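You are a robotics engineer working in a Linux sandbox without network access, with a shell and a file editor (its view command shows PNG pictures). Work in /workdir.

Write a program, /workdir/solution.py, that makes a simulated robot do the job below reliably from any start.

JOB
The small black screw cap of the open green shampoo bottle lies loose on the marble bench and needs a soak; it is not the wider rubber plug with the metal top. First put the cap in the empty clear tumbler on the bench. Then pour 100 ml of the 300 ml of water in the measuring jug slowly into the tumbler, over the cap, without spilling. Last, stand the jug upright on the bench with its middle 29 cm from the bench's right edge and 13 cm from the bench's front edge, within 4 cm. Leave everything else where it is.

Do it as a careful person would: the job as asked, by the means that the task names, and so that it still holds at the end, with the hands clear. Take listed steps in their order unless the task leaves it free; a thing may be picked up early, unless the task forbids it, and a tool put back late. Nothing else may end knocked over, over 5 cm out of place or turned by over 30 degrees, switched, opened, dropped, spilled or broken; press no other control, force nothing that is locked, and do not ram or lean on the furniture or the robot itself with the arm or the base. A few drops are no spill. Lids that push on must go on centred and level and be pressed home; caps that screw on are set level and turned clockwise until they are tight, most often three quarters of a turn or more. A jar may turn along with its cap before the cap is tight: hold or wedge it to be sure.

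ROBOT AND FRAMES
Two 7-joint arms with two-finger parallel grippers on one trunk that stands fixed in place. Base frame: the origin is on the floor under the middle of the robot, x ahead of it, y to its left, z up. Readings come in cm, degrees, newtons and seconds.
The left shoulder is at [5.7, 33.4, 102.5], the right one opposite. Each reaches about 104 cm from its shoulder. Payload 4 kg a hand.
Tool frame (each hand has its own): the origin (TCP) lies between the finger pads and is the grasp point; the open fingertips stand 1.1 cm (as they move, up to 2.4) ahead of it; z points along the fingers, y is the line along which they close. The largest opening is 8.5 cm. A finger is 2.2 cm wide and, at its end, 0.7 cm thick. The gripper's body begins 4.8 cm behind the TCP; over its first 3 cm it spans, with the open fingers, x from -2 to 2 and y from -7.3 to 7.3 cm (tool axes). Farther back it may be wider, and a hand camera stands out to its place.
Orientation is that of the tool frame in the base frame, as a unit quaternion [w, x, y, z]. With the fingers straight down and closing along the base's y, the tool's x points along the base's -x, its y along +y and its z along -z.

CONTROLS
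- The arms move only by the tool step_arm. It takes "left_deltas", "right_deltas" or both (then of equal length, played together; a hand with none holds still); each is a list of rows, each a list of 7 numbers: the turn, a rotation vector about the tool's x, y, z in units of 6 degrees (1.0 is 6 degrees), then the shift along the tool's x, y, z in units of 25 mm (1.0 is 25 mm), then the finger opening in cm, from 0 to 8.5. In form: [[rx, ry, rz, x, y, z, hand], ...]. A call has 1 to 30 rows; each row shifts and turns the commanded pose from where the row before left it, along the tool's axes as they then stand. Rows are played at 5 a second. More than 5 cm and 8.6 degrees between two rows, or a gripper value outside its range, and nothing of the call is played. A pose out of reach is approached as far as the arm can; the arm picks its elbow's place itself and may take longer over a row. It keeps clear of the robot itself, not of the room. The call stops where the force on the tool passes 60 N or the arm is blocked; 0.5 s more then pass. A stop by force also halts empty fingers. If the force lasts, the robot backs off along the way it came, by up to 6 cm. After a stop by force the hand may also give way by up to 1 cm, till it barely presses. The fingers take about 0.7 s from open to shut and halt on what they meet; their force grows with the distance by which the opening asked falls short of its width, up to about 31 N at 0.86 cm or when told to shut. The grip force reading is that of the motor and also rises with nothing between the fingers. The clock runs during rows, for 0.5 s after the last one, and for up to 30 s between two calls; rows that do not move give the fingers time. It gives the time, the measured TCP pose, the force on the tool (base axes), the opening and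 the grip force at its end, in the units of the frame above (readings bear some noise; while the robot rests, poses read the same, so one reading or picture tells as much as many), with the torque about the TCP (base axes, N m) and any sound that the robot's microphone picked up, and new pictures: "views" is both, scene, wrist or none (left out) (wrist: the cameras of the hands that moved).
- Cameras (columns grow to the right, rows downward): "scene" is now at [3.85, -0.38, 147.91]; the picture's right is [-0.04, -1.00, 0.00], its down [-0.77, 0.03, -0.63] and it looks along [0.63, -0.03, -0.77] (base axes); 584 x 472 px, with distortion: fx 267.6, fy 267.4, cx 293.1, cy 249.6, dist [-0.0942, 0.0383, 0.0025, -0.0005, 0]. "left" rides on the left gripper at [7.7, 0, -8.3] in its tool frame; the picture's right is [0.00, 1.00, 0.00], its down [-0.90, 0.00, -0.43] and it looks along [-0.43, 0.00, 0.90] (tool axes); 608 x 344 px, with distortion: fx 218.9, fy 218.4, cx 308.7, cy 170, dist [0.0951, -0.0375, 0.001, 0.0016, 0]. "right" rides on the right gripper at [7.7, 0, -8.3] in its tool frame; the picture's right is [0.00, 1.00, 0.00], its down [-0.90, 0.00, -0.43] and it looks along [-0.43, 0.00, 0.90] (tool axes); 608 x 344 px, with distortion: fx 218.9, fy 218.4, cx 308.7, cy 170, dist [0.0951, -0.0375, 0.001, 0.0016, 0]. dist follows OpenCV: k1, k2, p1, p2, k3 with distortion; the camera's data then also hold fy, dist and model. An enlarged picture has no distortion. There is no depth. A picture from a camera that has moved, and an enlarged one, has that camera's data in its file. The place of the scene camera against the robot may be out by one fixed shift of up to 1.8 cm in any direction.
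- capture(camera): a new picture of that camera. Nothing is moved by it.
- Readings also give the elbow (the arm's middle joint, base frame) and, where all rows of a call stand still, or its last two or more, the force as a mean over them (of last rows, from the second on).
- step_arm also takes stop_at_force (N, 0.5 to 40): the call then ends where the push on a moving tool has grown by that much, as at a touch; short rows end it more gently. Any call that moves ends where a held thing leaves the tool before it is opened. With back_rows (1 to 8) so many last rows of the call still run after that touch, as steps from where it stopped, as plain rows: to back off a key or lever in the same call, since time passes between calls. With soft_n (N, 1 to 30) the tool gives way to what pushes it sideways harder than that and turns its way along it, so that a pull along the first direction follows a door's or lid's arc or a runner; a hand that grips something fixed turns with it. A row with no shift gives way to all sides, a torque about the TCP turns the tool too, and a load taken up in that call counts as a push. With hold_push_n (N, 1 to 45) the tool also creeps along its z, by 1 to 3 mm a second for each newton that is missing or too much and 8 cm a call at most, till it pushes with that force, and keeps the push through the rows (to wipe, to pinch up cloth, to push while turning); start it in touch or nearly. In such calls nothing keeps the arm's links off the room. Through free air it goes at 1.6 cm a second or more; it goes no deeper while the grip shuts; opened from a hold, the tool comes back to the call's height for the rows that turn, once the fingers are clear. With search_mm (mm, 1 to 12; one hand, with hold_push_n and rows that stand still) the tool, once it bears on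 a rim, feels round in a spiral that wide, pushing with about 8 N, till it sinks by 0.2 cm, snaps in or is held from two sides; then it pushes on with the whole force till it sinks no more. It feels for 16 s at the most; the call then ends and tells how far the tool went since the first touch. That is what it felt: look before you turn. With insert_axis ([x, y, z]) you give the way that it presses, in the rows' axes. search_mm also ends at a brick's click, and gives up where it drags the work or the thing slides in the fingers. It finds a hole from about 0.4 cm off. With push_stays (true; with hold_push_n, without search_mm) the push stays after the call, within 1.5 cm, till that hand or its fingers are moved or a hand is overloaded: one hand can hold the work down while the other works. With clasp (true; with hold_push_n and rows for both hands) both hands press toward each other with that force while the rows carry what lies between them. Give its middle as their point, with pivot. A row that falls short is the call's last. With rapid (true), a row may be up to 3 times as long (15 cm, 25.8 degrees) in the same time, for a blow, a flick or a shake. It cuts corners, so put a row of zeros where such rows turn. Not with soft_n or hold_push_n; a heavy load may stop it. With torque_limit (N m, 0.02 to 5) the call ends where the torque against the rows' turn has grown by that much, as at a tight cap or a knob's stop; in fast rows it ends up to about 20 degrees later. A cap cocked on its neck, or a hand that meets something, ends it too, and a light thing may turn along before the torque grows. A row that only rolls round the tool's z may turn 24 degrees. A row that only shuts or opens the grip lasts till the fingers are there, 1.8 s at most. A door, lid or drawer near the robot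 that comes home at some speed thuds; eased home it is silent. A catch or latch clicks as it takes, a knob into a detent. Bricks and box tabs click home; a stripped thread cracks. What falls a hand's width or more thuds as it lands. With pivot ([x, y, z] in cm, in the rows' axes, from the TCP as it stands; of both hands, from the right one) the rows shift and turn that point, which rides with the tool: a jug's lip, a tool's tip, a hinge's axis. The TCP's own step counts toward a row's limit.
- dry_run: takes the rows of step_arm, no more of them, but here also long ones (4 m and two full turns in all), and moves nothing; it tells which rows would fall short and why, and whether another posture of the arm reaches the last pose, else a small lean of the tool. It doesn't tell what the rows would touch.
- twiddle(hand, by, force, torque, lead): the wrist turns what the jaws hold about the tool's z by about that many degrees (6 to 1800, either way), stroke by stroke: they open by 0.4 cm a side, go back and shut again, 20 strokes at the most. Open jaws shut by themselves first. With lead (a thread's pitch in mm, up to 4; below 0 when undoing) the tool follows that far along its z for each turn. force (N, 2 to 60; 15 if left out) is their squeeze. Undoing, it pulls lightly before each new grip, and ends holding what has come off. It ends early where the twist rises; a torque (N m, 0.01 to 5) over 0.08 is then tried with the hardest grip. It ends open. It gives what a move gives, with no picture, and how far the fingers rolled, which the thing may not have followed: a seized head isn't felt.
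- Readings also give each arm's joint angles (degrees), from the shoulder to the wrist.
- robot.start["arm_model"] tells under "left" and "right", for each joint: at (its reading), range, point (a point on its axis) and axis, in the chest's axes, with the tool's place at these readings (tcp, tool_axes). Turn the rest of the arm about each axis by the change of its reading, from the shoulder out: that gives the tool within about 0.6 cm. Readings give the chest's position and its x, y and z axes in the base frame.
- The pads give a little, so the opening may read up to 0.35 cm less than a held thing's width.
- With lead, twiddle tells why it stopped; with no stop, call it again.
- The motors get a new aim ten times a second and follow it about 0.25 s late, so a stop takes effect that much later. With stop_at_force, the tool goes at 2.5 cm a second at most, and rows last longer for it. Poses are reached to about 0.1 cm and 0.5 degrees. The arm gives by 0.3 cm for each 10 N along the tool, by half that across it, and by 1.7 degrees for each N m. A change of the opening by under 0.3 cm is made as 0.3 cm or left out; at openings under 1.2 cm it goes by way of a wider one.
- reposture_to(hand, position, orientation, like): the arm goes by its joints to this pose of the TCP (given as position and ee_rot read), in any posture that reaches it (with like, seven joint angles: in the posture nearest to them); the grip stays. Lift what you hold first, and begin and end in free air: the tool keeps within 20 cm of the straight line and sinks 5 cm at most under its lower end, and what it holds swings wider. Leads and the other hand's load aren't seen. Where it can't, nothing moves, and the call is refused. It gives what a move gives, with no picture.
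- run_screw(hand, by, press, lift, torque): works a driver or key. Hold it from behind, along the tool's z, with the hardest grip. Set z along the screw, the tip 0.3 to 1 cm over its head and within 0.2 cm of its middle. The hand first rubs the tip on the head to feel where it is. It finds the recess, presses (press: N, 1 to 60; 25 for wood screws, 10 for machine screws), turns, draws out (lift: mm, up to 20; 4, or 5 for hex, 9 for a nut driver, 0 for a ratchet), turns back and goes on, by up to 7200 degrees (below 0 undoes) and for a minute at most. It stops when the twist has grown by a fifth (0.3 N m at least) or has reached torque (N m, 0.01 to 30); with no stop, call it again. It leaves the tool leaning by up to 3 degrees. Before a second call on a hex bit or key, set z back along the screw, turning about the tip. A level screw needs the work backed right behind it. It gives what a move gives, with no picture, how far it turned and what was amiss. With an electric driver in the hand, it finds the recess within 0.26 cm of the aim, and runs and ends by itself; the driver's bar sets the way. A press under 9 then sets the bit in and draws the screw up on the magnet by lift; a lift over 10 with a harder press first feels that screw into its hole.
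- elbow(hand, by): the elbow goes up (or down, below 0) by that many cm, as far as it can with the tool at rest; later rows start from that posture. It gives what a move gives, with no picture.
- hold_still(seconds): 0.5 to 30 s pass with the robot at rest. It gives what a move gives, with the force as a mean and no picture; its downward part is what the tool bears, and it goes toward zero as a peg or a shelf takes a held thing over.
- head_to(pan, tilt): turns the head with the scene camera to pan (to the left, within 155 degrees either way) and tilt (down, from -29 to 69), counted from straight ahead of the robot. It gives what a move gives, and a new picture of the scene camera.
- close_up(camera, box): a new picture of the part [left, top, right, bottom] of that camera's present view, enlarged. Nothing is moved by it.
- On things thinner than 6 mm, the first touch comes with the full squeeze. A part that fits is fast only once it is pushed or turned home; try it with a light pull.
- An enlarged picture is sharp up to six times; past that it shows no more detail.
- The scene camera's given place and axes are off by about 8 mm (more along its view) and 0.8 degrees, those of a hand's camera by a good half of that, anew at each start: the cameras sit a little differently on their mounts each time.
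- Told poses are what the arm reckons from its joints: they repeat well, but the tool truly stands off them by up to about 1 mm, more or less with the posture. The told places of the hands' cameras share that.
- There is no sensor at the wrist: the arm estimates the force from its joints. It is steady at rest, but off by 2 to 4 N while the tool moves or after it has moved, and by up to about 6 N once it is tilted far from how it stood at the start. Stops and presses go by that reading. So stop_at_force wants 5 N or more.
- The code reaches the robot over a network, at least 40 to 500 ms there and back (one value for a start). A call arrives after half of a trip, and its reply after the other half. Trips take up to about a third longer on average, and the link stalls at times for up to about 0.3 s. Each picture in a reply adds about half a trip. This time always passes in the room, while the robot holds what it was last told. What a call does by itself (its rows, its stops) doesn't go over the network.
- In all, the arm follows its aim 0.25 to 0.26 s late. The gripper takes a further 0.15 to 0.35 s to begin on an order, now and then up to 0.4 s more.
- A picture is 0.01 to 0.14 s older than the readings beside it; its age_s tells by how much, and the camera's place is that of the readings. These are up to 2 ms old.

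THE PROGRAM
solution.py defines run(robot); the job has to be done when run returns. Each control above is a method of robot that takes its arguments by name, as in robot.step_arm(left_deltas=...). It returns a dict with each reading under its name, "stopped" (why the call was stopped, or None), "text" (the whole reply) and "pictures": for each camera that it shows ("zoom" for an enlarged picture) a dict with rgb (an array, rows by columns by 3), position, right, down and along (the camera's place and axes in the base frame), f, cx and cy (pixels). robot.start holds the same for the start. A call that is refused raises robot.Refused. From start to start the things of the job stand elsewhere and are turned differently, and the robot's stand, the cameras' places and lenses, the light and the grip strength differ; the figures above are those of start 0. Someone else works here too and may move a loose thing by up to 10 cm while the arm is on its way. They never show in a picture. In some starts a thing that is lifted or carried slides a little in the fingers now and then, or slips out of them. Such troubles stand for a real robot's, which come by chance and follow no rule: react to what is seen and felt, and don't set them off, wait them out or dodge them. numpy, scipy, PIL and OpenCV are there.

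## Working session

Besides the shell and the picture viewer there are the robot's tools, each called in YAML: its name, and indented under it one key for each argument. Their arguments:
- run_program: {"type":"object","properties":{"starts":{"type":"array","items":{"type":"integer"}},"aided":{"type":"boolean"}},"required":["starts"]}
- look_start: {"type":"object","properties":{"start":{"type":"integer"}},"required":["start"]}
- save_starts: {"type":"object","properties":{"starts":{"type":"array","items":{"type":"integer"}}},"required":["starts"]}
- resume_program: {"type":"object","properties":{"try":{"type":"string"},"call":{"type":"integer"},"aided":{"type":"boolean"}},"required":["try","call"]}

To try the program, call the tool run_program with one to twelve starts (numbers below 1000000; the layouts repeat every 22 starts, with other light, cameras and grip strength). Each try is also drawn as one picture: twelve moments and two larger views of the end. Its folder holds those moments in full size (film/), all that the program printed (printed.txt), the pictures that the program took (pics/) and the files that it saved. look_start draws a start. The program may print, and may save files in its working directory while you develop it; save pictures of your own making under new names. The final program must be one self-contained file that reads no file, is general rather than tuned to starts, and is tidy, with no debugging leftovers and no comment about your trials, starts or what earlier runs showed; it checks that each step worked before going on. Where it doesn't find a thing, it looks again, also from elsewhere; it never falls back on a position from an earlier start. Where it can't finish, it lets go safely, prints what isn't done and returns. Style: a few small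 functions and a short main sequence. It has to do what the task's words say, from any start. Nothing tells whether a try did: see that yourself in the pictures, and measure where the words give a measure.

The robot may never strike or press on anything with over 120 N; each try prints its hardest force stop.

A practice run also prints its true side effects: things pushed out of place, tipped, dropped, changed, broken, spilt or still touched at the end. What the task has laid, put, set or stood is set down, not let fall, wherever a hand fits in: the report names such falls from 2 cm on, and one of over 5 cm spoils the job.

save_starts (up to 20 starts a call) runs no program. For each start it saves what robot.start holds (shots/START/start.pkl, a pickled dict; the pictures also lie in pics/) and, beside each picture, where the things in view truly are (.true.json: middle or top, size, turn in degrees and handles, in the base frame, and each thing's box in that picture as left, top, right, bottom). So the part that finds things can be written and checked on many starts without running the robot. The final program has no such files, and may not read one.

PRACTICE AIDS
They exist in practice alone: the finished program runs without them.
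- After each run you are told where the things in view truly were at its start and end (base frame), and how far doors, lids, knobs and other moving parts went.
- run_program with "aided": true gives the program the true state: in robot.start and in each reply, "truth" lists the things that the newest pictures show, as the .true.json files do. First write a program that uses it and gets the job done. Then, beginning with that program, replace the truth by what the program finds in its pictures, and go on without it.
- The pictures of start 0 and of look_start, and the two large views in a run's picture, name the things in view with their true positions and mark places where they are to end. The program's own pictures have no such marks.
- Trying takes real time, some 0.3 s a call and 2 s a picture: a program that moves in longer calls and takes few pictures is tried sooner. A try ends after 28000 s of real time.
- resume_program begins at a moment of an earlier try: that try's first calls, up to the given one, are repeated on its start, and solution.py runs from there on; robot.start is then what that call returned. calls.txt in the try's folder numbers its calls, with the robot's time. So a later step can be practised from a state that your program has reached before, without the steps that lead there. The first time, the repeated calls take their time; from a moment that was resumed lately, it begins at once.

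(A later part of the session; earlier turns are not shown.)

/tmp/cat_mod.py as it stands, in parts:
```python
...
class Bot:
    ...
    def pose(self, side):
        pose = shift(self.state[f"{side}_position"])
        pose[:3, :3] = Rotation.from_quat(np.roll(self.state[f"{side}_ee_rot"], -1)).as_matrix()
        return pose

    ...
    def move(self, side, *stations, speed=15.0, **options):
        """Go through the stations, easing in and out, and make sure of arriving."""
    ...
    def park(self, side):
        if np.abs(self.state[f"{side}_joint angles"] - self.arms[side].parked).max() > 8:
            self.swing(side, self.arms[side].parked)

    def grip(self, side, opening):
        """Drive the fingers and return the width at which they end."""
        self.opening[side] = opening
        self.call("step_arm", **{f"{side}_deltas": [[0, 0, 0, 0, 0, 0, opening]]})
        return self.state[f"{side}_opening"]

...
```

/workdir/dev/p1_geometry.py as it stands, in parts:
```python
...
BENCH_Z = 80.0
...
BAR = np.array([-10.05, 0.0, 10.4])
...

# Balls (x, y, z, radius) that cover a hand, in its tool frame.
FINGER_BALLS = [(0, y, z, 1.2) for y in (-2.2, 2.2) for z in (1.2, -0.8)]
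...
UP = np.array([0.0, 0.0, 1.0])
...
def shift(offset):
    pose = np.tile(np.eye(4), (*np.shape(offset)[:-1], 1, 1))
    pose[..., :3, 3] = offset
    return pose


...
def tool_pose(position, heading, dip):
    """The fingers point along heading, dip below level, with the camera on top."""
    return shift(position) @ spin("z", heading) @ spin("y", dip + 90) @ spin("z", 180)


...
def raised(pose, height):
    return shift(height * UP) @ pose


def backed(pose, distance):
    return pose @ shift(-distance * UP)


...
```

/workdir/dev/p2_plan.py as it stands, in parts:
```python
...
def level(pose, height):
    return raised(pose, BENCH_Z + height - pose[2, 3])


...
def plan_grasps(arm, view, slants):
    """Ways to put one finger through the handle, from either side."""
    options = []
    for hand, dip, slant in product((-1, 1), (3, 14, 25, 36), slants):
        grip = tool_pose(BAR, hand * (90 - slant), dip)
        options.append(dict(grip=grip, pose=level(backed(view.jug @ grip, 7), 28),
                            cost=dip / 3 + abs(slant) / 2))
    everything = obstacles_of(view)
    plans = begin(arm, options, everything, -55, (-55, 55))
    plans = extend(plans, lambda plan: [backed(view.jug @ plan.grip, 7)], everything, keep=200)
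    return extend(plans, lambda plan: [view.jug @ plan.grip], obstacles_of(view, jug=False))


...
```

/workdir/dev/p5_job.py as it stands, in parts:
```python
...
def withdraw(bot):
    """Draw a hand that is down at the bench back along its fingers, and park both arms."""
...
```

```bash
cd /workdir; cat dev/p3_robot.py dev/p5_job.py
```

```text
# ---------------------------------------------------------------- the robot

class Bot:
    """The robot with its latest readings."""

    def __init__(self, robot):
        self.robot, self.state = robot, dict(robot.start)
        self.arms = {side: Arm(robot.start, side) for side in SIDES}
        self.opening = dict.fromkeys(SIDES, 8.5)
        self.head = None
        self.head_offset = np.zeros(3)
        self.hand_offsets = {side: (np.zeros(3), 0.0) for side in SIDES}

    def call(self, control, **arguments):
        try:
            reply = getattr(self.robot, control)(**arguments)
        except self.robot.Refused as refusal:
            raise Trouble(f"{control} was refused: {refusal}") from None
        self.state.update(reply)
        return reply

    def pose(self, side):
        pose = shift(self.state[f"{side}_position"])
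        pose[:3, :3] = Rotation.from_quat(np.roll(self.state[f"{side}_ee_rot"], -1)).as_matrix()
        return pose

    def follow(self, side, poses, **options):
        """Play one row for each pose. Returns why the arm stopped early, if it did."""
        rows = [[*turn_between(a, b) / 6, *(np.linalg.inv(a) @ b)[:3, 3] / 2.5, self.opening[side]]
                for a, b in zip([self.pose(side), *poses], poses)]
        for first in range(0, len(rows), 30):
            deltas = {f"{side}_deltas": np.array(rows[first:first + 30]).tolist()}
            stopped = self.call("step_arm", **deltas, **options)["stopped"]
            if stopped:
                return stopped
        return None

    def move(self, side, *stations, speed=15.0, **options):
        """Go through the stations, easing in and out, and make sure of arriving."""
        poses = []
        for a, b in zip([self.pose(side), *stations], stations):
            length = max(gap(a, b), np.linalg.norm(turn_between(a, b)) / 2.2)
            count = int(7.9 * length / speed) + 1
            poses += [blend(a, b, (1 - np.cos(np.pi * step / count)) / 2) for step in range(1, count + 1)]
        stopped = self.follow(side, poses, **options)
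        reached = self.pose(side)
        if stopped or gap(reached, stations[-1]) > 0.8 or np.linalg.norm(turn_between(reached, stations[-1])) > 3:
            raise Trouble(f"the {side} hand did not arrive: {stopped or 'it fell short'}")

    def swing(self, side, joints):
        """Take an empty hand through free air to the posture."""
        pose = self.arms[side].forward(joints[None])[0][0]
        orientation = np.roll(Rotation.from_matrix(pose[:3, :3]).as_quat(), 1)
        reply = self.call("reposture_to", hand=side, position=pose[:3, 3].tolist(),
                          orientation=orientation.tolist(), like=joints.tolist())
        if reply["stopped"]:
            raise Trouble(f"the {side} arm was stopped: {reply['stopped']}")

    def park(self, side):
        if np.abs(self.state[f"{side}_joint angles"] - self.arms[side].parked).max() > 8:
            self.swing(side, self.arms[side].parked)

    def grip(self, side, opening):
        """Drive the fingers and return the width at which they end."""
        self.opening[side] = opening
        self.call("step_arm", **{f"{side}_deltas": [[0, 0, 0, 0, 0, 0, opening]]})
        return self.state[f"{side}_opening"]

    def holds(self, side):
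        return self.opening[side] == 0 and self.state[f"{side}_opening"] > 0.6

    def here(self, side):
        """A plan that starts from the arm's present posture."""
        joints = np.array(self.state[f"{side}_joint angles"])
        return Record(arm=self.arms[side], joints=joints, pose=self.pose(side), cost=0.0)

    def zoom(self, place, size):
        """The data of the head camera's enlarged picture of a place, size cm high."""
        rows, columns = self.head.light.shape
        middle = self.head.pixels(place - self.head_offset)
        half = self.head.focal * size / 2 / np.linalg.norm(place - self.head.eye) * (columns / rows, 1)
        box = np.clip([middle - half, middle + half], 0, (columns, rows)).round().astype(int)
        return self.call("close_up", camera="scene", box=box.ravel().tolist())["pictures"]["zoom"]

    def head_picture(self, place, size):
        return Picture(self.zoom(np.array(place), size), self.head_offset)

    def panorama(self):
        """The whole bench, put together from three enlarged pictures."""
        self.head = Picture(self.call("head_to", pan=0, tilt=42)["pictures"]["scene"])
        return Picture(stitch([self.zoom(np.array([78, y, BENCH_Z]), 46) for y in (42, 0, -42)]), self.head_offset)

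    def hand_picture(self, side):
        data, tool = self.call("capture", camera=side)["pictures"][side], self.pose(side)
        if self.opening[side] > 3:
            fit = pad_offset(Picture(data), tool, self.state[f"{side}_opening"])
            self.hand_offsets[side] = max(fit, self.hand_offsets[side], key=lambda pair: pair[1])
        return Picture(data, tool[:3, :3] @ self.hand_offsets[side][0])


# ---------------------------------------------------------------- looking round

def viewpoints(bot, panorama):
    """The head's picture, and then, as long as they are asked for, pictures from above by the hands."""
    yield panorama
    for bends, side in product(((30, 65, 57), (10, 98, 44)), SIDES):
        bot.grip(side, 8.5)
        bot.swing(side, bot.arms[side].posture(-10 * SIDES[side], *bends))
        picture = bot.hand_picture(side)
        bot.park(side)
        yield picture


def find_vessel(bot, panorama, name, score):
    """The place of a vessel's foot, its height too being judged by the size of its rim."""
    for picture in viewpoints(bot, panorama):
        place, _ = locate(picture, score, (80, 0, BENCH_Z), (22, 62, 0), 0.3)
        place, quality = locate(picture, score, place, (3, 2, 3), 0.2)
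        if quality > 0.33:
            return place, picture
    raise Trouble(f"the {name} is not seen")


def on_bench(picture, score, place):
    return locate(picture, score, [*place[:2], BENCH_Z], (3, 2, 0), 0.2)[0][:2]


def jug_pose(picture, place):
    """The jug's heading shows in its handle, its scales and the gap in its white rim at the spout."""
    place, _ = locate(picture, rim_score, place, (3, 2, 3), 0.2)
    poses = shift(place) @ spin("z", np.arange(360))
    spouts = carry(poses, ring(JUG_R, JUG_H, 180)[np.arange(-9, 10)])
    scores = bar_score(picture, carry(poses, HANDLE), 0.6) + scale_score(picture, poses)
    return standing(on_bench(picture, rim_score, place), np.argmax(scores - white_line_score(picture, spouts)))


def survey(bot):
    """Where the vessels and the bench's edges are, seen with both arms out of the way."""
    withdraw(bot)
    panorama = bot.panorama()
    tumbler, tumbler_picture = find_vessel(bot, panorama, "tumbler", tumbler_score)
    jug, jug_picture = find_vessel(bot, panorama, "jug", rim_score)
    if not bot.head_offset.any() and tumbler_picture is jug_picture:
        bot.head_offset[2] = BENCH_Z - (tumbler[2] + jug[2]) / 2
        panorama.eye += bot.head_offset
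    if jug_picture is panorama:
        jug_picture = bot.head_picture(jug + 7 * UP, 26)
    front = find_edge(panorama, [(66, y, BENCH_Z - 2) for y in (-45, -5)], np.array([1, 0, 0]), 14)
    right = find_edge(panorama, [(front + x, -55, BENCH_Z) for x in (1, 42)], np.array([0, 1, 0]), 14) - 0.5
    return Record(tumbler=on_bench(tumbler_picture, tumbler_score, tumbler), jug=jug_pose(jug_picture, jug),
                  front=front, right=right, goal=np.array([front + FROM_FRONT, right + FROM_RIGHT]),
                  eye=panorama.eye), panorama


def find_cap(bot, panorama, view):
    """The cap's place on the bench, or None if it lies in the tumbler."""
    middle, spans = (view.front + 15, view.right + 56, CAP_Z), (14, 55, 0)
    for picture in viewpoints(bot, panorama):
        place, quality = locate(picture, cap_score, middle, spans)
        inside, inside_quality = locate(picture, cap_score, [*view.tumbler, CAP_Z + TUMBLER_FLOOR], (3, 3, 0))
        if inside_quality > max(0.55, quality - 0.1) and np.linalg.norm(inside[:2] - view.tumbler) < 3.0:
            return None
        if quality > 0.65 and np.linalg.norm(place[:2] - view.tumbler) > TUMBLER_R + 0.5:
            return place[:2]
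    raise Trouble("the cap is not seen")


def realign(bot, view, error):
    """Correct the head camera, and what it has seen, by the error that a hand camera shows."""
    bot.head_offset[:2] += error
    for places in (view.cap, view.tumbler, view.goal, view.jug[:2, 3], view.clutter[:, :2]):
        places += error


def displacement(bot, score, place):
    """How far from the place the head sees a vessel now; zero if it is hidden."""
    picture = bot.head_picture([*place, BENCH_Z + 9], 34)
    found, quality = locate(picture, score, [*place, BENCH_Z], (11, 11, 0))
    return found[:2] - place if quality > 0.33 else np.zeros(2)


def confirm_tumbler(bot, view):
    if np.linalg.norm(displacement(bot, tumbler_score, view.tumbler)) > 1.5:
        raise Trouble("the tumbler has moved")


def confirm_vessels(bot, view):
    confirm_tumbler(bot, view)
    if np.linalg.norm(displacement(bot, rim_score, view.jug[:2, 3])) > 1.5:
        raise Trouble("the jug has moved")


# ---------------------------------------------------------------- the cap

def pick_cap(bot, view, plan):
    side = plan.arm.side
    bot.grip(side, 4.2)
    bot.swing(side, plan.first)
    for span, height in ((4, 8), (1.2, 0)):
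        found, quality = locate(bot.hand_picture(side), cap_score, [*view.cap, CAP_Z], (span, span, 0), 0.2)
        error = found[:2] - view.cap
        if quality < 0.4 or np.linalg.norm(bot.head_offset[:2] + error) > 4.5:
            raise Trouble("the cap has moved")
        realign(bot, view, error)
        confirm_vessels(bot, view)
        grasp = cap_pose(view.cap, *plan.style)
        bot.move(side, level(grasp, height) if height else grasp, speed=12)
    if not 1.3 < bot.grip(side, 0) < 2.7:
        raise Trouble("the fingers missed the cap")


def drop_cap(bot, view, side):
    """Go over the tumbler until the hand camera sees it right below, then lower the cap into it."""
    for _ in range(4):
        plan = cheapest(plan_drops([bot.here(side)], view))
        if plan is None:
            raise Trouble("the cap can't be taken to the tumbler")
        bot.move(side, level(bot.pose(side), 17), lookout(plan.pose))
        found, quality = locate(bot.hand_picture(side), tumbler_score, [*view.tumbler, BENCH_Z], (11, 11, 0), 0.25)
        if quality < 0.25:
            break
        error, view.tumbler = found[:2] - view.tumbler, found[:2]
        if np.linalg.norm(error) < 1.5:
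            inside = shift([*error, 0]) @ plan.pose
            bot.move(side, level(inside, 16), inside, speed=8)
            bot.grip(side, 2.7)
            bot.move(side, level(inside, 22))
            return
    raise Trouble("the tumbler is not seen from above")


def move_cap(bot, view):
    plan = cheapest([plan for arm in bot.arms.values() for plan in plan_cap(arm, view)])
    if plan is None:
        raise Trouble("no hand can get at the cap")
    side = plan.arm.side
    pick_cap(bot, view, plan)
    source = bot.pose(side)
    try:
        drop_cap(bot, view, side)
    except Trouble:
        if 1.3 < bot.grip(side, 0) < 2.7:
            bot.move(side, level(bot.pose(side), 17), level(source, 17), source)
        raise
    bot.park(side)
    realign(bot, view, -displacement(bot, tumbler_score, view.tumbler))


# ---------------------------------------------------------------- the jug

def take_jug(bot, view, plan):
    side = plan.arm.side
    bot.grip(side, 3.6)
    bot.swing(side, plan.first)
    confirm_vessels(bot, view)
    bot.move(side, backed(view.jug @ plan.grip, 7))
    confirm_vessels(bot, view)
    found, quality = fit_jug(bot.hand_picture(side), view.jug, (1, 1.3, 0.2, 0.3, 0.3, 5))
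    error = (found - view.jug)[:2, 3]
    if quality < 0.35 or np.linalg.norm(error) > 3:
        raise Trouble("the jug's handle is not where it was seen")
    view.jug, plan.place = upright(found), shift([*error, 0]) @ plan.place
    bot.move(side, backed(view.jug @ plan.grip, 5), view.jug @ plan.grip, speed=8)
    if not 0.8 < bot.grip(side, 0) < 1.7:
        raise Trouble("the fingers missed the handle")


def held_jug(bot, plan):
    return bot.pose(plan.arm.side) @ np.linalg.inv(plan.grip)


def check_grip(bot, plan):
    """See how the jug sits in the fingers now, as it may have slid, and bring it where it is meant to be."""
    side, meant = plan.arm.side, held_jug(bot, plan)
    found, quality = fit_jug(bot.hand_picture(side), meant, (0.15, 0.7, 0.7, 1.5, 1.5, 4))
    if quality > 0.3:
        plan.grip = np.linalg.inv(found) @ bot.pose(side)
        bot.move(side, meant @ plan.grip, speed=4)


def set_down(bot, plan, place, height):
    """Carry the jug to the place with its foot at that height, lower it gently and let it go."""
    side = plan.arm.side
    bot.move(side, *crossing(plan, upright(held_jug(bot, plan)), place, height)[:2], speed=12)
    check_grip(bot, plan)
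    bot.move(side, raised(place @ plan.grip, 1.2), speed=10)
    bot.follow(side, [raised(place @ plan.grip, above) for above in np.arange(1.05, -0.4, -0.15)], stop_at_force=6)
    bot.grip(side, 3.6)


def put_back(bot, view, plan):
    """Stand the jug where it came from, going over the tumbler's height if the arm can."""
    try:
        set_down(bot, plan, view.jug, 11)
    except Trouble:
        set_down(bot, plan, view.jug, 4)


def tip(bot, view, plan, tilt, rate):
    """Tip the jug along its pouring path, at so many degrees a second."""
    start = np.degrees(np.arccos(min(1, held_jug(bot, plan)[2, 2])))
    tilts = np.linspace(start, tilt, int(5 * abs(tilt - start) / rate) + 2)[1:]
    poses = [lip_pose(view.tumbler, plan.heading, angle, plan.lift) @ plan.grip for angle in tilts]
    stopped = bot.follow(plan.arm.side, poses)
    if stopped or gap(bot.pose(plan.arm.side), poses[-1]) > 0.8:
        raise Trouble(f"the jug could not be tipped: {stopped or 'the hand fell short'}")


def read_tumbler(bot, view):
    """The tumbler's place and the water in it, by the head camera."""
    picture = bot.head_picture([*view.tumbler, BENCH_Z + 5], 17)
    foot, quality = locate(picture, tumbler_score, [*view.tumbler, BENCH_Z], (2, 2, 0), 0.25)
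    if quality < 0.33:
        raise Trouble("the tumbler is not seen under the jug")
    return foot[:2], water_volume(picture, foot)


def pour_round(bot, view, plan, done):
    """Tip by small steps while the water rises, the last step by what is missing; then stop and read."""
    tilt = max(DRY_TILT + 4, done.tilt)
    aim = tilt + (WANTED_ML - done.ml) / ML_PER_DEGREE
    tip(bot, view, plan, tilt, 8)
    while tilt < min(aim, LAST_TILT):
        done.tilt = tilt = aim if aim < tilt + 1.7 else tilt + 1.4
        tip(bot, view, plan, tilt, 2.5)
        _, volume = read_tumbler(bot, view)
        if tilt < aim and (volume or not done.ml):
            done.ml = volume or 0
            aim = tilt + (WANTED_ML - AFTERFLOW_ML - done.ml) / ML_PER_DEGREE
    tip(bot, view, plan, DRY_TILT, 15)
    done.ml = read_tumbler(bot, view)[1] or (WANTED_ML if done.ml else 0)


def pour(bot, view, plan, done):
    beside = lip_pose(view.tumbler, plan.heading, 0, plan.lift)
    bot.move(plan.arm.side, *crossing(plan, view.jug, beside, plan.lift)[:2], speed=12)
    check_grip(bot, plan)
    confirm_tumbler(bot, view)
    try:
        tip(bot, view, plan, DRY_TILT, 14)
        check_grip(bot, plan)
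        view.tumbler, volume = read_tumbler(bot, view)
        done.ml = volume or done.ml
        while not poured(done):
            pour_round(bot, view, plan, done)
    except Trouble:
        view.failed_pours.append((plan.arm.side, plan.heading))
        done.tilt -= 3
        raise
    finally:
        tip(bot, view, plan, 0, 16)


def move_jug(bot, view, done):
    """Pour, if that is still to do, and stand the jug at its place; or else turn it for a better grasp."""
    arms, pouring = bot.arms.values(), not poured(done)
    plan = plan_job(arms, view, pouring)
    if plan is None or plan.cost > 55:
        turning = plan_turning(arms, view, pouring)
        if turning and (plan is None or turning.cost + 10 < plan.cost):
            plan, pouring = turning, False
    if plan is None:
        raise Trouble("no hand can get at the jug")
    take_jug(bot, view, plan)
    try:
        if pouring:
            pour(bot, view, plan, done)
        set_down(bot, plan, plan.place, plan.drop)
    except Trouble:
        if bot.holds(plan.arm.side):
            put_back(bot, view, plan)
        raise


# ---------------------------------------------------------------- the job

def withdraw(bot):
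    """Draw a hand that is down at the bench back along its fingers, and park both arms."""
    for side in SIDES:
        pose = bot.pose(side)
        if bot.opening[side] == 0:
            if bot.holds(side) and pose[2, 3] > BENCH_Z + BAR[2] + 2.5:
                bot.follow(side, [raised(pose, -depth) for depth in np.arange(0.4, pose[2, 3] - BENCH_Z - 3, 0.4)],
                           stop_at_force=6)
            bot.grip(side, 3.2)
            pose = bot.pose(side)
        if pose[2, 3] < BENCH_Z + 20:
            back, height = (backed(pose, 7), 28) if pose[2, 2] > -0.7 else (raised(pose, 2), 22)
            bot.move(side, back, level(back, height))
        bot.park(side)


def poured(done):
    return done.ml >= WANTED_ML - 7 or done.tilt >= LAST_TILT


def next_step(bot, done, failed_pours):
    """Look at the bench and do the first thing that is not done."""
    view, panorama = survey(bot)
    cap = None if done.cap else find_cap(bot, panorama, view)
    done.cap = cap is None
    done.jug = np.linalg.norm(carry(view.jug, [JUG_MIDDLE])[0, :2] - view.goal) < 2.2
    view.cap = view.tumbler.copy() if done.cap else cap
    view.clutter, view.failed_pours = find_clutter(panorama, view), failed_pours
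    if not done.cap:
        move_cap(bot, view)
    elif not (poured(done) and done.jug):
        done.jug = False
        move_jug(bot, view, done)


def attempt(step, *arguments):
    try:
        step(*arguments)
    except Trouble as trouble:
        print(f"Trouble: {trouble}.")


def run(robot):
    bot, done, failed_pours = Bot(robot), Record(cap=False, ml=0.0, tilt=0.0, jug=False), []
    for _ in range(12):
        attempt(next_step, bot, done, failed_pours)
        attempt(withdraw, bot)
        if done.cap and poured(done) and done.jug:
            break
    print("The cap is in the tumbler." if done.cap else "NOT DONE: the cap is not in the tumbler.")
    print("About" if abs(done.ml - WANTED_ML) < 15 else "NOT DONE: about", f"{done.ml:.0f} ml have been poured.")
    print("The jug stands at its place." if done.jug else "NOT DONE: the jug is not at its place.")
```

```bash
cd /workdir; cat dev/p4_vision.py; echo ------; cat dev/footer.py; ls /tmp/faults 2>/dev/null; ls runs | tail -20
```

```text
# ---------------------------------------------------------------- vision

class Picture:
    """A picture that is read at points of the base frame; offset corrects the camera's place."""

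    def __init__(self, data, offset=(0, 0, 0)):
        self.eye = data["position"] + np.asarray(offset)
        self.axes = np.array([data["right"], data["down"], data["along"]])
        self.focal = np.array([data["f"], data.get("fy", data["f"])])
        self.centre = np.array([data["cx"], data["cy"]])
        self.distortion = data.get("dist", np.zeros(5))
        self.colour = np.log(cv2.GaussianBlur(data["rgb"].astype(np.float32), (0, 0), 0.7) + 12)
        self.light = self.colour.mean(2)

    def pixels(self, points):
        x, y, depth = np.moveaxis((points - self.eye) @ self.axes.T, -1, 0)
        x, y = np.clip(np.array([x, y]) / np.maximum(depth, 0.01), -1.7, 1.7)
        k1, k2, p1, p2, _ = self.distortion
        square = x * x + y * y
        scale = 1 + k1 * square + k2 * square ** 2 + 2 * p1 * y + 2 * p2 * x
        return np.stack([x * scale + p2 * square, y * scale + p1 * square], -1) * self.focal + self.centre

    def at(self, points, layer=None):
        """The layer's values where the points appear; not a number outside the picture."""
        layer = self.light if layer is None else layer
        return ndimage.map_coordinates(layer, np.moveaxis(self.pixels(points), -1, 0)[::-1], order=1, cval=np.nan)

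    def across(self, curve, *distances, layer=None):
        """Values beside a curve, at these distances across the line of sight."""
        normal = np.cross(np.gradient(curve, axis=-2), curve - self.eye)
        normal /= np.linalg.norm(normal, axis=-1, keepdims=True)
        return [self.at(curve + distance * normal, layer) for distance in distances]


def stitch(tiles):
    """One picture from enlarged pictures that share a camera's place and axes."""
    focal = tiles[0]["f"]
    corners = [(np.array(corner) - (tile["cx"], tile["cy"])) * focal / tile["f"]
               for tile in tiles for corner in ((0, 0), tile["rgb"].shape[1::-1])]
    centre, (width, height) = -np.min(corners, 0), np.ptp(corners, axis=0).astype(int)
    whole = np.zeros((height, width, 3), np.uint8)
    for tile in tiles:
        scale = focal / tile["f"]
        placing = np.c_[scale * np.eye(2), centre - scale * np.array([tile["cx"], tile["cy"]])]
        cv2.warpAffine(tile["rgb"], placing, (width, height), whole, borderMode=cv2.BORDER_TRANSPARENT)
    return {**tiles[0], "rgb": whole, "cx": centre[0], "cy": centre[1]}


def search(score, start, spans, step):
    """The parameters with the best score on a grid around start, which is refined twice."""
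    best, spans = np.array(start, float), np.array(spans, float)
    step = np.broadcast_to(step, spans.shape)
    for _ in range(3):
        axes = [np.arange(-round(span / size), round(span / size) + 1) * size for span, size in zip(spans, step)]
        grid = best + np.stack(np.meshgrid(*axes), -1).reshape(-1, len(best))
        scores = np.concatenate([score(part) for part in np.array_split(grid, len(grid) // 4000 + 1)])
        best, spans, step = grid[np.argmax(scores)], np.minimum(spans, step), step / 3
    return best, scores.max()


def evolve(score, spread):
    """The parameters with the best score, from samples that gather round the best ones of each round."""
    random = np.random.default_rng(0)
    samples = random.normal(0, spread, (2000, len(spread)))
    for _ in range(10):
        best = samples[np.argsort(-score(samples))[:40]]
        samples = random.multivariate_normal(best.mean(0), np.cov(best.T), 1200)
    return best[0], score(best[:1])[0]


def locate(picture, score, place, spans, step=0.4):
    return search(lambda places: score(picture, places), place, spans, step)


def support(contrast, enough):
    """How much of a curve shows the contrast, up to 1."""
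    return np.nan_to_num(np.tanh(np.maximum(contrast / enough, -0.3))).mean(-1)


def pad_offset(picture, tool, opening):
    """The error of a hand camera's place in the tool frame, from where the finger pads appear."""
    inner, outer, tip = opening / 2, opening / 2 + 0.7, 2.4 - 0.1 * (opening / 2 - 0.6) ** 2
    outline = [(1.1, outer, tip - 1.2), (1.1, outer, tip), (1.1, inner, tip), (-1.1, inner, tip),
               (-1.1, inner, tip - 3.7)]
    top = [(1.1, inner, tip), (1.1, inner, tip - 3.7), (1.1, outer, tip - 3.7)]
    edges = np.array([np.linspace(a, b, 8)[1:-1] * (1, side, 1)
                      for side in (1, -1) for line in (outline, top) for a, b in zip(line, line[1:])])

    def score(offsets):
        left, right = picture.across(carry(tool, edges - offsets[:, None, None]), -0.08, 0.08)
        return support(np.abs(left - right), 0.5).mean(-1)

    return search(score, (0, 0, 0), (1.2, 1.2, 1.2), 0.1)


def tumbler_score(picture, places):
    """The rim is a dark line; in red light it stands out from the brown and red things as well."""
    rims = places[:, None] + ring(TUMBLER_R, TUMBLER_H, 48)
    left, middle, right = picture.across(rims, -0.35, 0, 0.35, layer=picture.colour[..., 0])
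    return support(np.minimum(left, right) - middle, 0.2)


def white_line_score(picture, curves):
    left, middle, right = picture.across(curves, -0.3, 0, 0.3)
    return support(middle - np.maximum(left, right), 0.1)


def rim_score(picture, places):
    return white_line_score(picture, places[:, None] + ring(JUG_R, JUG_H, 60))


def bar_score(picture, curves, radius):
    """A smooth bar with an edge on either side."""
    outer, inner = radius + 0.12, radius - 0.12
    values = np.array(picture.across(curves, -outer, -inner, outer, inner))
    edges = np.abs(ndimage.uniform_filter1d(np.nan_to_num(values[::2] - values[1::2]), 3))
    roughness = np.abs(np.gradient(values[1::2], axis=-1))
    return support(edges - roughness, 0.12).mean(0)


def scale_score(picture, poses):
    """The red marks of the two scales, short and long by turns, seen near their ends."""
    ends = [(start + inside, start + outside, height) for start in SCALE_BEARINGS
            for height, length in zip(SCALE_HEIGHTS, cycle((10, 18.5)))
            for inside, outside in ((2, -2), (length - 2, length + 2))]
    inside, outside, heights = np.array(ends).T
    wall = np.c_[JUG_FOOT_R + 0.059 * heights, 0 * heights, heights][:, None]
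    red = picture.colour[..., 0] - picture.colour[..., 1]
    on, beyond, under, over = (picture.at(carry(poses, carry(spin("z", angles), wall + step * UP)[:, 0]), red)
                               for angles, step in ((inside, 0), (outside, 0), (inside, -0.5), (inside, 0.5)))
    beside = (under + over) / 2
    return support(on - beside, 0.12) + support(on - np.maximum(beside, beyond), 0.12)


def jug_score(picture, poses):
    rim, handle = carry(poses, ring(JUG_R + 0.06, JUG_H, 90)[8:-7]), carry(poses, HANDLE)
    return (bar_score(picture, rim, 0.17) + bar_score(picture, handle, 0.6) + scale_score(picture, poses)) / 3


def fit_jug(picture, guess, spread):
    """The jug's best pose near the guess, shifted and turned about its handle, and how well it fits."""
    def poses(changes):
        moves = shift(BAR + changes[..., :3]) @ spin("xyz", changes[..., 3:]) @ shift(-BAR)
        return guess @ moves

    def score(changes):
        return jug_score(picture, poses(changes)) - 0.004 * ((changes / spread) ** 2).sum(1)

    change, quality = evolve(score, spread)
    return poses(change), quality


def cap_score(picture, places):
    """A small black spot with the bright bench all round it."""
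    sight = places - picture.eye
    sideways = np.cross(sight, picture.axes[1])
    axes = np.stack([sideways, np.cross(sight, sideways)], 1)
    circle = ring(1, 0, 12)[:, :2] @ (axes / np.linalg.norm(axes, axis=2, keepdims=True))
    core, inner, edge, near, far = (picture.at(places[:, None] + radius * circle)
                                    for radius in (0.25, 0.7, 1.0, 1.4, 1.85))
    black = np.maximum(core, inner).max(1, keepdims=True)
    dimmest_around = np.sort(np.maximum(near, far), 1)[:, :4]
    return 0.8 * support(dimmest_around - black, 0.6) + 0.2 * support(near - edge, 1.5)


def find_edge(picture, ends, across, span):
    """Where a straight edge of the bench, bright on its inner side, crosses the middle of ends."""
    line, lean = np.linspace(*ends, 40), np.linspace(-1, 1, 40)

    def score(guesses):
        points = line + (guesses[:, :1] + guesses[:, 1:] * lean)[..., None] * across
        return support(picture.at(points + 0.3 * across) - picture.at(points - 0.3 * across), 0.5)

    (along, _), quality = search(score, (0, 0), (span, 1), 0.2)
    if quality < 0.12:
        raise Trouble("an edge of the bench is not seen")
    return line.mean(0) @ across + along


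def find_clutter(picture, view):
    """Points that may belong to the dark or coloured things on the bench, judged by their outlines."""
    strip = np.linspace((view.front + 3, view.right + 5, BENCH_Z), (view.front + 15, view.right + 100, BENCH_Z), 99)
    tint = picture.colour - [np.nanmedian(picture.at(strip, layer)) for layer in np.moveaxis(picture.colour, 2, 0)]
    red, green, blue = np.moveaxis(tint, 2, 0)
    anything = (tint.mean(2) < -0.8) | (np.ptp(tint, axis=2) > 0.35)
    bottle = anything & (green - np.maximum(red, blue) > 0.05)
    tub = (red - green > 0.35) & (green - blue > 0.1)
    cells = np.array(list(product(np.arange(view.front + 1, view.front + 45), np.arange(view.right + 1, 66))))
    for place, radius in ((view.jug[:2, 3], JUG_R + 1), (view.tumbler, TUMBLER_R + 1), (view.cap, 2.7)):
        cells = cells[np.linalg.norm(cells - place, axis=1) > radius]
    points = []
    for mask, tallest, overhang in ((anything, 3.5, 0), (bottle, 5.5, 1), (tub, 11.5, 3)):
        mask = ndimage.binary_opening(ndimage.binary_closing(mask, np.ones((3, 3))), np.ones((5, 5)))
        feet = cells[picture.at(np.insert(cells, 2, BENCH_Z + 1.2, 1), mask.astype(float)) > 0.3]
        columns = cells[cKDTree(feet).query(cells)[0] <= overhang]
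        points += [np.insert(columns, 2, BENCH_Z + height, 1) for height in np.arange(0.5, tallest + 0.1)]
    return np.vstack(points)


def water_volume(picture, foot):
    """The ml in the tumbler, from the darker, bluer band over the water line; None if no line shows."""
    heights = np.arange(TUMBLER_FLOOR, 7, 0.02)
    turns = spin("z", bearing(picture.eye - foot) + np.arange(-54, 55, 2))
    wall = foot + carry(turns, np.c_[3.2 + 0.045 * heights, 0 * heights, heights])
    values = picture.at(wall, picture.colour @ (-3, 1, 1))
    steps = np.nan_to_num(np.median(17.5 * ndimage.gaussian_filter1d(values, 7, order=1), 0))
    return ML_PER_CM * (heights[np.argmax(steps)] - TUMBLER_FLOOR) if steps.max() > 0.12 else None


------


# ---- DEV FOOTER
import pickle as _pk, time as _tm, os as _os
np.set_printoptions(precision=2, suppress=True, linewidth=200)
_L = open('log.txt', 'w'); _n = [0]; _T0 = _tm.time(); _B = [None]
def _log(*a): print(f'[{_B[0].state["time_s"] if _B[0] else 0:6.1f} {_tm.time()-_T0:5.0f}]', *a, file=_L, flush=True)
_call = Bot.call
def _logged(self, control, **k):
    _B[0] = self; r = _call(self, control, **k); _n[0] += 1
    if r.get('stopped'): _log('STOP', _n[0], control, r['stopped'])
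    for cam, pic in (r.get('pictures') or {}).items():
        _os.makedirs('d', exist_ok=True)
        st = {q: v for q, v in self.state.items() if q not in ('pictures', 'arm_model', 'truth')}
        _pk.dump(dict(pic=pic, state=st, truth=r.get('truth'), offset=self.head_offset.copy(), hand=dict(self.hand_offsets)), open(f'd/{_n[0]:03d}_{cam}.pkl', 'wb'))
    return r
Bot.call = _logged
def _brief(x):
    if isinstance(x, Record):
        d = {k: v for k, v in vars(x).items() if k in ('cost', 'heading', 'lift', 'drop', 'style', 'tumbler', 'goal', 'ml', 'tilt')}
        if hasattr(x, 'arm'): d['side'] = x.arm.side
        if hasattr(x, 'grip'): d['gdip'] = np.degrees(np.arcsin(-x.grip[2, 2]))
        for k in ('place', 'jug'):
            if isinstance(getattr(x, k, 0), np.ndarray): d[k] = _brief(getattr(x, k))
        return ' '.join(f'{k}={_brief(v)}' for k, v in d.items())
    if isinstance(x, np.ndarray) and x.shape == (4, 4): return f'{x[:3, 3]}@{bearing(x[:2, 0]):.0f}'
    if isinstance(x, (tuple, list)): return '(' + ', '.join(_brief(y) for y in x if not isinstance(y, (Picture, Bot))) + ')'
    if isinstance(x, float): return f'{x:.2f}'
    return getattr(x, '__name__', None) or str(x)
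def _wrap(name, args=None):
    f = globals()[name]
    def g(*a, **k):
        if args is not None and name in ('take_jug', 'pick_cap', 'set_down', 'pour'):
            _log(_n[0], '>', name, _brief([a[i] for i in args])); _pk.dump([x for x in a[1:] if not isinstance(x, Bot)] and [{q: v for q, v in vars(x).items() if q != 'arm'} if isinstance(x, Record) else x for x in a[1:]], open(f'd/{_n[0]:03d}_{name}.dat', 'wb')); return f(*a, **k)
        try: r = f(*a, **k)
        except Trouble as e: _log(_n[0], name, 'TROUBLE', e); raise
        _log(_n[0], name, _brief([a[i] for i in args or ()]), '->', _brief(r)); return r
    globals()[name] = g
for _name, _a in dict(locate=[1], fit_jug=None, survey=None, find_cap=None, realign=[2], confirm_tumbler=None, take_jug=[2], pick_cap=[2], set_down=[2, 3], pour=[], tip=[3], water_volume=None, pad_offset=None, next_step=[1], withdraw=None).items(): _wrap(_name, _a)
_cg = check_grip
def check_grip(bot, plan):
    g0 = plan.__dict__.setdefault('grip0', plan.grip); _cg(bot, plan); e = g0 @ np.linalg.inv(plan.grip)
    _log(_n[0], 'check_grip bar', carry(e, [BAR])[0] - BAR, 'yaw', round(bearing(e[:2, 0]), 1))
_grip = Bot.grip
def _g(self, side, o): w = _grip(self, side, o); _log(_n[0], 'grip', side, o, w, self.state[side + '_ft_force']); return w
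Bot.grip = _g
_FAULT = None
if _os.path.exists('/tmp/faults/list'):
    for _i, _f in enumerate(open('/tmp/faults/list').read().split()):
        try: _os.mkdir(f'/tmp/faults/{_i}'); _FAULT = _f; break
        except FileExistsError: pass
_once = set()
def _first(tag):
    if _FAULT != tag or tag in _once: return False
    _once.add(tag); _log('INJECT', tag); return True
_dc = drop_cap
def drop_cap(bot, view, side):
    if _first('drophigh'):
        p = bot.pose(side); bot.move(side, level(p, 17)); bot.call('step_arm', **{f'{side}_deltas': [[0, 0, 0, 0, 0, 0, 3.0]]}); bot.call('hold_still', seconds=1); raise Trouble('injected drop')
    if _first('droplow'):
        p = bot.pose(side); bot.move(side, raised(p, 5)); bot.call('step_arm', **{f'{side}_deltas': [[0, 0, 0, 0, 0, 0, 3.0]]}); bot.call('hold_still', seconds=1); raise Trouble('injected drop')
    if _first('capback'):
        bot.move(side, level(bot.pose(side), 17)); raise Trouble('injected put back')
    return _dc(bot, view, side)
_vp = viewpoints; _vn = [0]
def viewpoints(bot, panorama):
    _vn[0] += 1
    g = _vp(bot, panorama)
    if (_FAULT, _vn[0]) in (('blindcap', 3), ('blindtumbler', 1), ('blindjug', 5)): _log('INJECT', _FAULT); next(g)
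    yield from g
_rt = read_tumbler
def read_tumbler(bot, view):
    r = _rt(bot, view)
    if (r[1] or 0) > 40 and _first('midpour'): raise Trouble('injected mid pour')
    return r
_tip = tip
def tip(bot, view, plan, tilt, rate):
    def shot():
        if _FAULT == 'cal':
            bot.call('hold_still', seconds=5); bot.head_picture(carry(held_jug(bot, plan), [[0, 0, 7]])[0], 20); _log(_n[0], 'CAL')
    if rate == 14: _tip(bot, view, plan, 0.01, 14) if _FAULT == 'cal' else None; shot()
    _tip(bot, view, plan, tilt, rate)
    if tilt == 0: shot()
_run = run
def run(robot):
    _log('FAULT', _FAULT, _os.getcwd()); _run(robot); _log('END')
    if robot.start.get('truth'): robot.head_to(pan=150, tilt=-20)
023_start202
023_start204
023_start205
023_start208
023_start209
023_start211
024_start205
024_start213
024_start215
024_start217
025_start220
025_start224
025_start228
025_start240
026_start217
026_start224
026_start231
026_start236
027_start225
027_start230
```

```bash
cd /workdir; cp -r dev /tmp/dev_backup_027; python3 - <<'EOF'
import re
def sub(path, old, new, n=1):
    s=open(path).read(); assert s.count(old)==n, (path, old, s.count(old)); open(path,'w').write(s.replace(old,new))
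sub('dev/p1_geometry.py', '''# Balls (x, y, z, radius)''', '''# The fingers open only this far in the tumbler and in the jug's handle, so that their links touch neither.
NARROW = 2.7

# Balls (x, y, z, radius)''')
sub('dev/p2_plan.py', 'grip = tool_pose(BAR, hand * (90 - slant), dip)', 'grip = tool_pose(BAR - dip / 30 * UP, hand * (90 - slant), dip)')
sub('dev/p5_job.py', '''            bot.grip(side, 2.7)
            bot.move(side, level(inside, 22))
''', '''            bot.grip(side, NARROW)
            bot.move(side, level(inside, 16))
''')
sub('dev/p5_job.py', '''        raise
    bot.park(side)
    realign''', '''        raise
    withdraw(bot)
    realign''')
sub('dev/p5_job.py', 'bot.grip(side, 3.6)', 'bot.grip(side, NARROW)', 2)
sub('dev/p5_job.py', 'bot.grip(side, 3.2)', 'bot.grip(side, NARROW)')
sub('dev/p5_job.py', '''        if pose[2, 3] < BENCH_Z + 20:
            back, height = (backed(pose, 7), 28) if pose[2, 2] > -0.7 else (raised(pose, 2), 22)
            bot.move(side, back, level(back, height))
''', '''        if pose[2, 3] < BENCH_Z + 20:
            if pose[2, 2] > -0.62:
                bot.move(side, backed(pose, 7), level(backed(pose, 7), 28))
            else:
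                bot.move(side, level(pose, 16), shift([-5, 0, 0]) @ level(pose, 22))
''')
EOF
python3 -c "
import numpy as np
print(np.sin(np.radians([36,38,40,45])))"; grep -n "opening\[side\] > 3" dev/*.py; grep -n "hand_picture" dev/p5_job.py
```

```text
[0.58778525 0.61566148 0.64278761 0.70710678]
dev/p3_robot.py:95:        if self.opening[side] > 3:
9:        picture = bot.hand_picture(side)
100:        found, quality = locate(bot.hand_picture(side), cap_score, [*view.cap, CAP_Z], (span, span, 0), 0.2)
119:        found, quality = locate(bot.hand_picture(side), tumbler_score, [*view.tumbler, BENCH_Z], (11, 11, 0), 0.25)
158:    found, quality = fit_jug(bot.hand_picture(side), view.jug, (1, 1.3, 0.2, 0.3, 0.3, 5))
175:    found, quality = fit_jug(bot.hand_picture(side), meant, (0.15, 0.7, 0.7, 1.5, 1.5, 4))
```

```bash
cd /workdir; python3 - <<'EOF'
def sub(path, old, new, n=1):
    s=open(path).read(); assert s.count(old)==n, (path, old, s.count(old)); open(path,'w').write(s.replace(old,new))
sub('dev/p5_job.py', '''        if pose[2, 3] < BENCH_Z + 20:
            if pose[2, 2] > -0.62:
                bot.move(side, backed(pose, 7), level(backed(pose, 7), 28))
            else:
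                bot.move(side, level(pose, 16), shift([-5, 0, 0]) @ level(pose, 22))
''', '''        height, steep = pose[2, 3] - BENCH_Z, pose[2, 2] < -0.62
        if height < 20 and steep:
            bot.move(side, level(pose, max(height, 16)), shift([-5, 0, 0]) @ level(pose, 22))
        elif height < 20:
            bot.move(side, backed(pose, 7), level(backed(pose, 7), 28))
''')
sub('dev/p5_job.py', '''"""Draw a hand that is down at the bench back along its fingers, and park both arms."""''',
 '''"""Set down what a hand still holds, draw it up or back from the bench, and park both arms."""''')
sub('dev/p3_robot.py', 'if self.opening[side] > 3:', 'if self.opening[side] > 0:')
sub('dev/p5_job.py', 'pose[2, 3] > BENCH_Z + BAR[2] + 2.5', 'pose[2, 3] > BENCH_Z + BAR[2] + 2.5')
EOF
./build.sh; sed -n '/^def take_jug/,/^def held_jug/p;/^def withdraw/,/^def poured/p' solution.py | head -60
```

```text
1142 ../solution.py
def take_jug(bot, view, plan):
    side = plan.arm.side
    bot.grip(side, NARROW)
    bot.swing(side, plan.first)
    confirm_vessels(bot, view)
    bot.move(side, backed(view.jug @ plan.grip, 7))
    confirm_vessels(bot, view)
    found, quality = fit_jug(bot.hand_picture(side), view.jug, (1, 1.3, 0.2, 0.3, 0.3, 5))
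    error = (found - view.jug)[:2, 3]
    if quality < 0.35 or np.linalg.norm(error) > 3:
        raise Trouble("the jug's handle is not where it was seen")
    view.jug, plan.place = upright(found), shift([*error, 0]) @ plan.place
    bot.move(side, backed(view.jug @ plan.grip, 5), view.jug @ plan.grip, speed=8)
    if not 0.8 < bot.grip(side, 0) < 1.7:
        raise Trouble("the fingers missed the handle")


def held_jug(bot, plan):
def withdraw(bot):
    """Set down what a hand still holds, draw it up or back from the bench, and park both arms."""
    for side in SIDES:
        pose = bot.pose(side)
        if bot.opening[side] == 0:
            if bot.holds(side) and pose[2, 3] > BENCH_Z + BAR[2] + 2.5:
                bot.follow(side, [raised(pose, -depth) for depth in np.arange(0.4, pose[2, 3] - BENCH_Z - 3, 0.4)],
                           stop_at_force=6)
            bot.grip(side, NARROW)
            pose = bot.pose(side)
        height, steep = pose[2, 3] - BENCH_Z, pose[2, 2] < -0.62
        if height < 20 and steep:
            bot.move(side, level(pose, max(height, 16)), shift([-5, 0, 0]) @ level(pose, 22))
        elif height < 20:
            bot.move(side, backed(pose, 7), level(backed(pose, 7), 28))
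        bot.park(side)


def poured(done):
```

run_program:
  starts: [230,236,239,220,223]
  aided: true

```text
start 230: the program ran to its end; ended at 172 s after 85 calls; force stops 0; side effects: none; picture: runs/028_start230/film.png
truly, at the start (base frame, cm): lid middle [77.0, 29.0, 80.8], turned -90.0 degrees; tumbler middle [82.0, 18.7, 84.6], turned -158.0 degrees; measuring jug middle [70.6, -0.6, 87.3], turned -90.0 degrees
truly, at the end (base frame, cm): lid middle [83.1, 18.4, 83.3], turned -90.0 degrees; tumbler middle [82.0, 18.7, 84.6], turned -158.0 degrees; measuring jug middle [78.4, -26.0, 87.3], turned -59.0 degrees; front strip top [77.8, 2.2, 80.0], turned -90.0 degrees; bathroom door middle [32.5, 87.1, 100.4], turned to 0.0 degrees (shut 0.0, open 88.0)
truly, parts that move: bathroom door turns from 0 (shut) to 88 (open) degrees: 0 at the start, 0 to 0 on the way, 0 at the end; spray trigger turns from 0 (shut) to 20 (open) degrees: -0 at the start, -0 to -0 on the way, -0 at the end; empty soap box flap turns from 0 (shut) to 88 (open) degrees: 62 at the start, 62 to 62 on the way, 62 at the end; shower cap box flap turns from 0 (shut) to 88 (open) degrees: 0 at the start, 0 to 0 on the way, 0 at the end; soap box flap turns from 0 (shut) to 88 (open) degrees: 0 at the start, 0 to 0 on the way, 0 at the end
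The cap is in the tumbler.
About 97 ml have been poured.
The jug stands at its place.

start 236: the program ran to its end; ended at 200 s after 92 calls; force stops 0; side effects: none; picture: runs/028_start236/film.png
truly, at the start (base frame, cm): lid middle [77.0, 29.0, 80.8], turned -90.0 degrees; tumbler middle [71.7, -7.1, 84.6], turned -129.0 degrees; measuring jug middle [88.6, -11.9, 87.3], turned 86.0 degrees; front strip top [77.8, 2.3, 80.0], turned -90.0 degrees; bathroom door middle [32.5, 87.1, 100.4], turned to 0.0 degrees (shut 0.0, open 88.0)
truly, at the end (base frame, cm): lid middle [71.1, -8.9, 83.4], turned -88.0 degrees; tumbler middle [71.7, -7.1, 84.6], turned -129.0 degrees; measuring jug middle [81.2, -23.9, 87.3], turned 55.0 degrees; front strip top [77.8, 2.3, 80.0], turned -90.0 degrees; bathroom door middle [32.5, 87.1, 100.4], turned to 0.0 degrees (shut 0.0, open 88.0)
truly, parts that move: bathroom door turns from 0 (shut) to 88 (open) degrees: 0 at the start, 0 to 0 on the way, 0 at the end; spray trigger turns from 0 (shut) to 20 (open) degrees: -0 at the start, -0 to -0 on the way, -0 at the end; empty soap box flap turns from 0 (shut) to 88 (open) degrees: 62 at the start, 62 to 62 on the way, 62 at the end; shower cap box flap turns from 0 (shut) to 88 (open) degrees: 0 at the start, 0 to 0 on the way, 0 at the end; soap box flap turns from 0 (shut) to 88 (open) degrees: 0 at the start, 0 to 0 on the way, 0 at the end
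The cap is in the tumbler.
About 107 ml have been poured.
The jug stands at its place.

start 239: the program ran to its end; ended at 246 s after 117 calls; force stops 0; side effects: none; picture: runs/028_start239/film.png
truly, at the start (base frame, cm): lid middle [72.0, 34.0, 80.8], turned -90.0 degrees; tumbler middle [75.4, 41.8, 84.6], turned 21.0 degrees; measuring jug middle [70.1, 0.3, 87.3], turned -129.0 degrees; front strip top [72.8, 7.2, 80.0], turned -90.0 degrees
truly, at the end (base frame, cm): tumbler middle [75.4, 41.8, 84.6], turned 21.0 degrees; measuring jug middle [72.4, -20.4, 87.3], turned -136.0 degrees; front strip top [72.8, 7.2, 80.0], turned -90.0 degrees; bathroom door middle [27.5, 92.1, 100.4], turned to 0.0 degrees (shut 0.0, open 88.0)
truly, parts that move: bathroom door turns from 0 (shut) to 88 (open) degrees: 0 at the start, 0 to 0 on the way, 0 at the end; spray trigger turns from 0 (shut) to 20 (open) degrees: -0 at the start, -0 to -0 on the way, -0 at the end; empty soap box flap turns from 0 (shut) to 88 (open) degrees: 62 at the start, 62 to 62 on the way, 62 at the end; shower cap box flap turns from 0 (shut) to 88 (open) degrees: 0 at the start, 0 to 0 on the way, 0 at the end; soap box flap turns from 0 (shut) to 88 (open) degrees: 0 at the start, 0 to 0 on the way, 0 at the end
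The cap is in the tumbler.
About 110 ml have been poured.
The jug stands at its place.

start 220: the program ran to its end; ended at 262 s after 110 calls; force stops 0; side effects: none; picture: runs/028_start220/film.png
truly, at the start (base frame, cm): lid middle [72.0, 24.0, 80.8], turned -90.0 degrees; tumbler middle [66.2, 5.6, 84.6], turned 119.0 degrees; measuring jug middle [72.5, -20.8, 87.3], turned 158.0 degrees; front strip top [72.8, -2.8, 80.0], turned -90.0 degrees; shampoo miniature middle [62.3, 38.1, 82.7], turned 40.0 degrees
truly, at the end (base frame, cm): tumbler middle [66.2, 5.6, 84.6], turned 119.0 degrees; measuring jug middle [74.0, -29.3, 87.3], turned 60.0 degrees; front strip top [72.8, -2.8, 80.0], turned -90.0 degrees; bathroom door middle [27.5, 82.1, 100.4], turned to 0.0 degrees (shut 0.0, open 88.0)
truly, parts that move: bathroom door turns from 0 (shut) to 88 (open) degrees: 0 at the start, 0 to 0 on the way, 0 at the end; door knob turns from 0 (shut) to 60 (open) degrees: -0 at the start, -0 to -0 on the way, -0 at the end; spray trigger turns from 0 (shut) to 20 (open) degrees: -0 at the start, -0 to -0 on the way, -0 at the end; soap box flap turns from 0 (shut) to 88 (open) degrees: 0 at the start, 0 to 0 on the way, 0 at the end; shower cap box flap turns from 0 (shut) to 88 (open) degrees: 0 at the start, 0 to 0 on the way, 0 at the end
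The cap is in the tumbler.
About 96 ml have been poured.
The jug stands at its place.

start 223: the program ran to its end; ended at 242 s after 112 calls; force stops 0; side effects: none; picture: runs/028_start223/film.png
truly, at the start (base frame, cm): lid middle [77.0, 34.0, 80.8], turned -90.0 degrees; tumbler middle [69.5, 8.5, 84.6], turned 56.0 degrees; measuring jug middle [74.3, -8.9, 87.3], turned 69.0 degrees; front strip top [77.8, 7.2, 80.0], turned -90.0 degrees
truly, at the end (base frame, cm): tumbler middle [69.5, 8.5, 84.6], turned 56.0 degrees; measuring jug middle [79.7, -18.5, 87.3], turned 60.0 degrees; front strip top [77.8, 7.2, 80.0], turned -90.0 degrees; bathroom door middle [32.5, 92.1, 100.4], turned to 0.0 degrees (shut 0.0, open 88.0)
truly, parts that move: bathroom door turns from 0 (shut) to 88 (open) degrees: 0 at the start, 0 to 0 on the way, 0 at the end; spray trigger turns from 0 (shut) to 20 (open) degrees: -0 at the start, -0 to -0 on the way, -0 at the end; shower cap box flap turns from 0 (shut) to 88 (open) degrees: 0 at the start, 0 to 0 on the way, 0 at the end; soap box flap turns from 0 (shut) to 88 (open) degrees: 0 at the start, 0 to 0 on the way, 0 at the end; empty soap box flap turns from 0 (shut) to 88 (open) degrees: 62 at the start, 62 to 62 on the way, 62 at the end
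The cap is in the tumbler.
About 98 ml have been poured.
The jug stands at its place.
```

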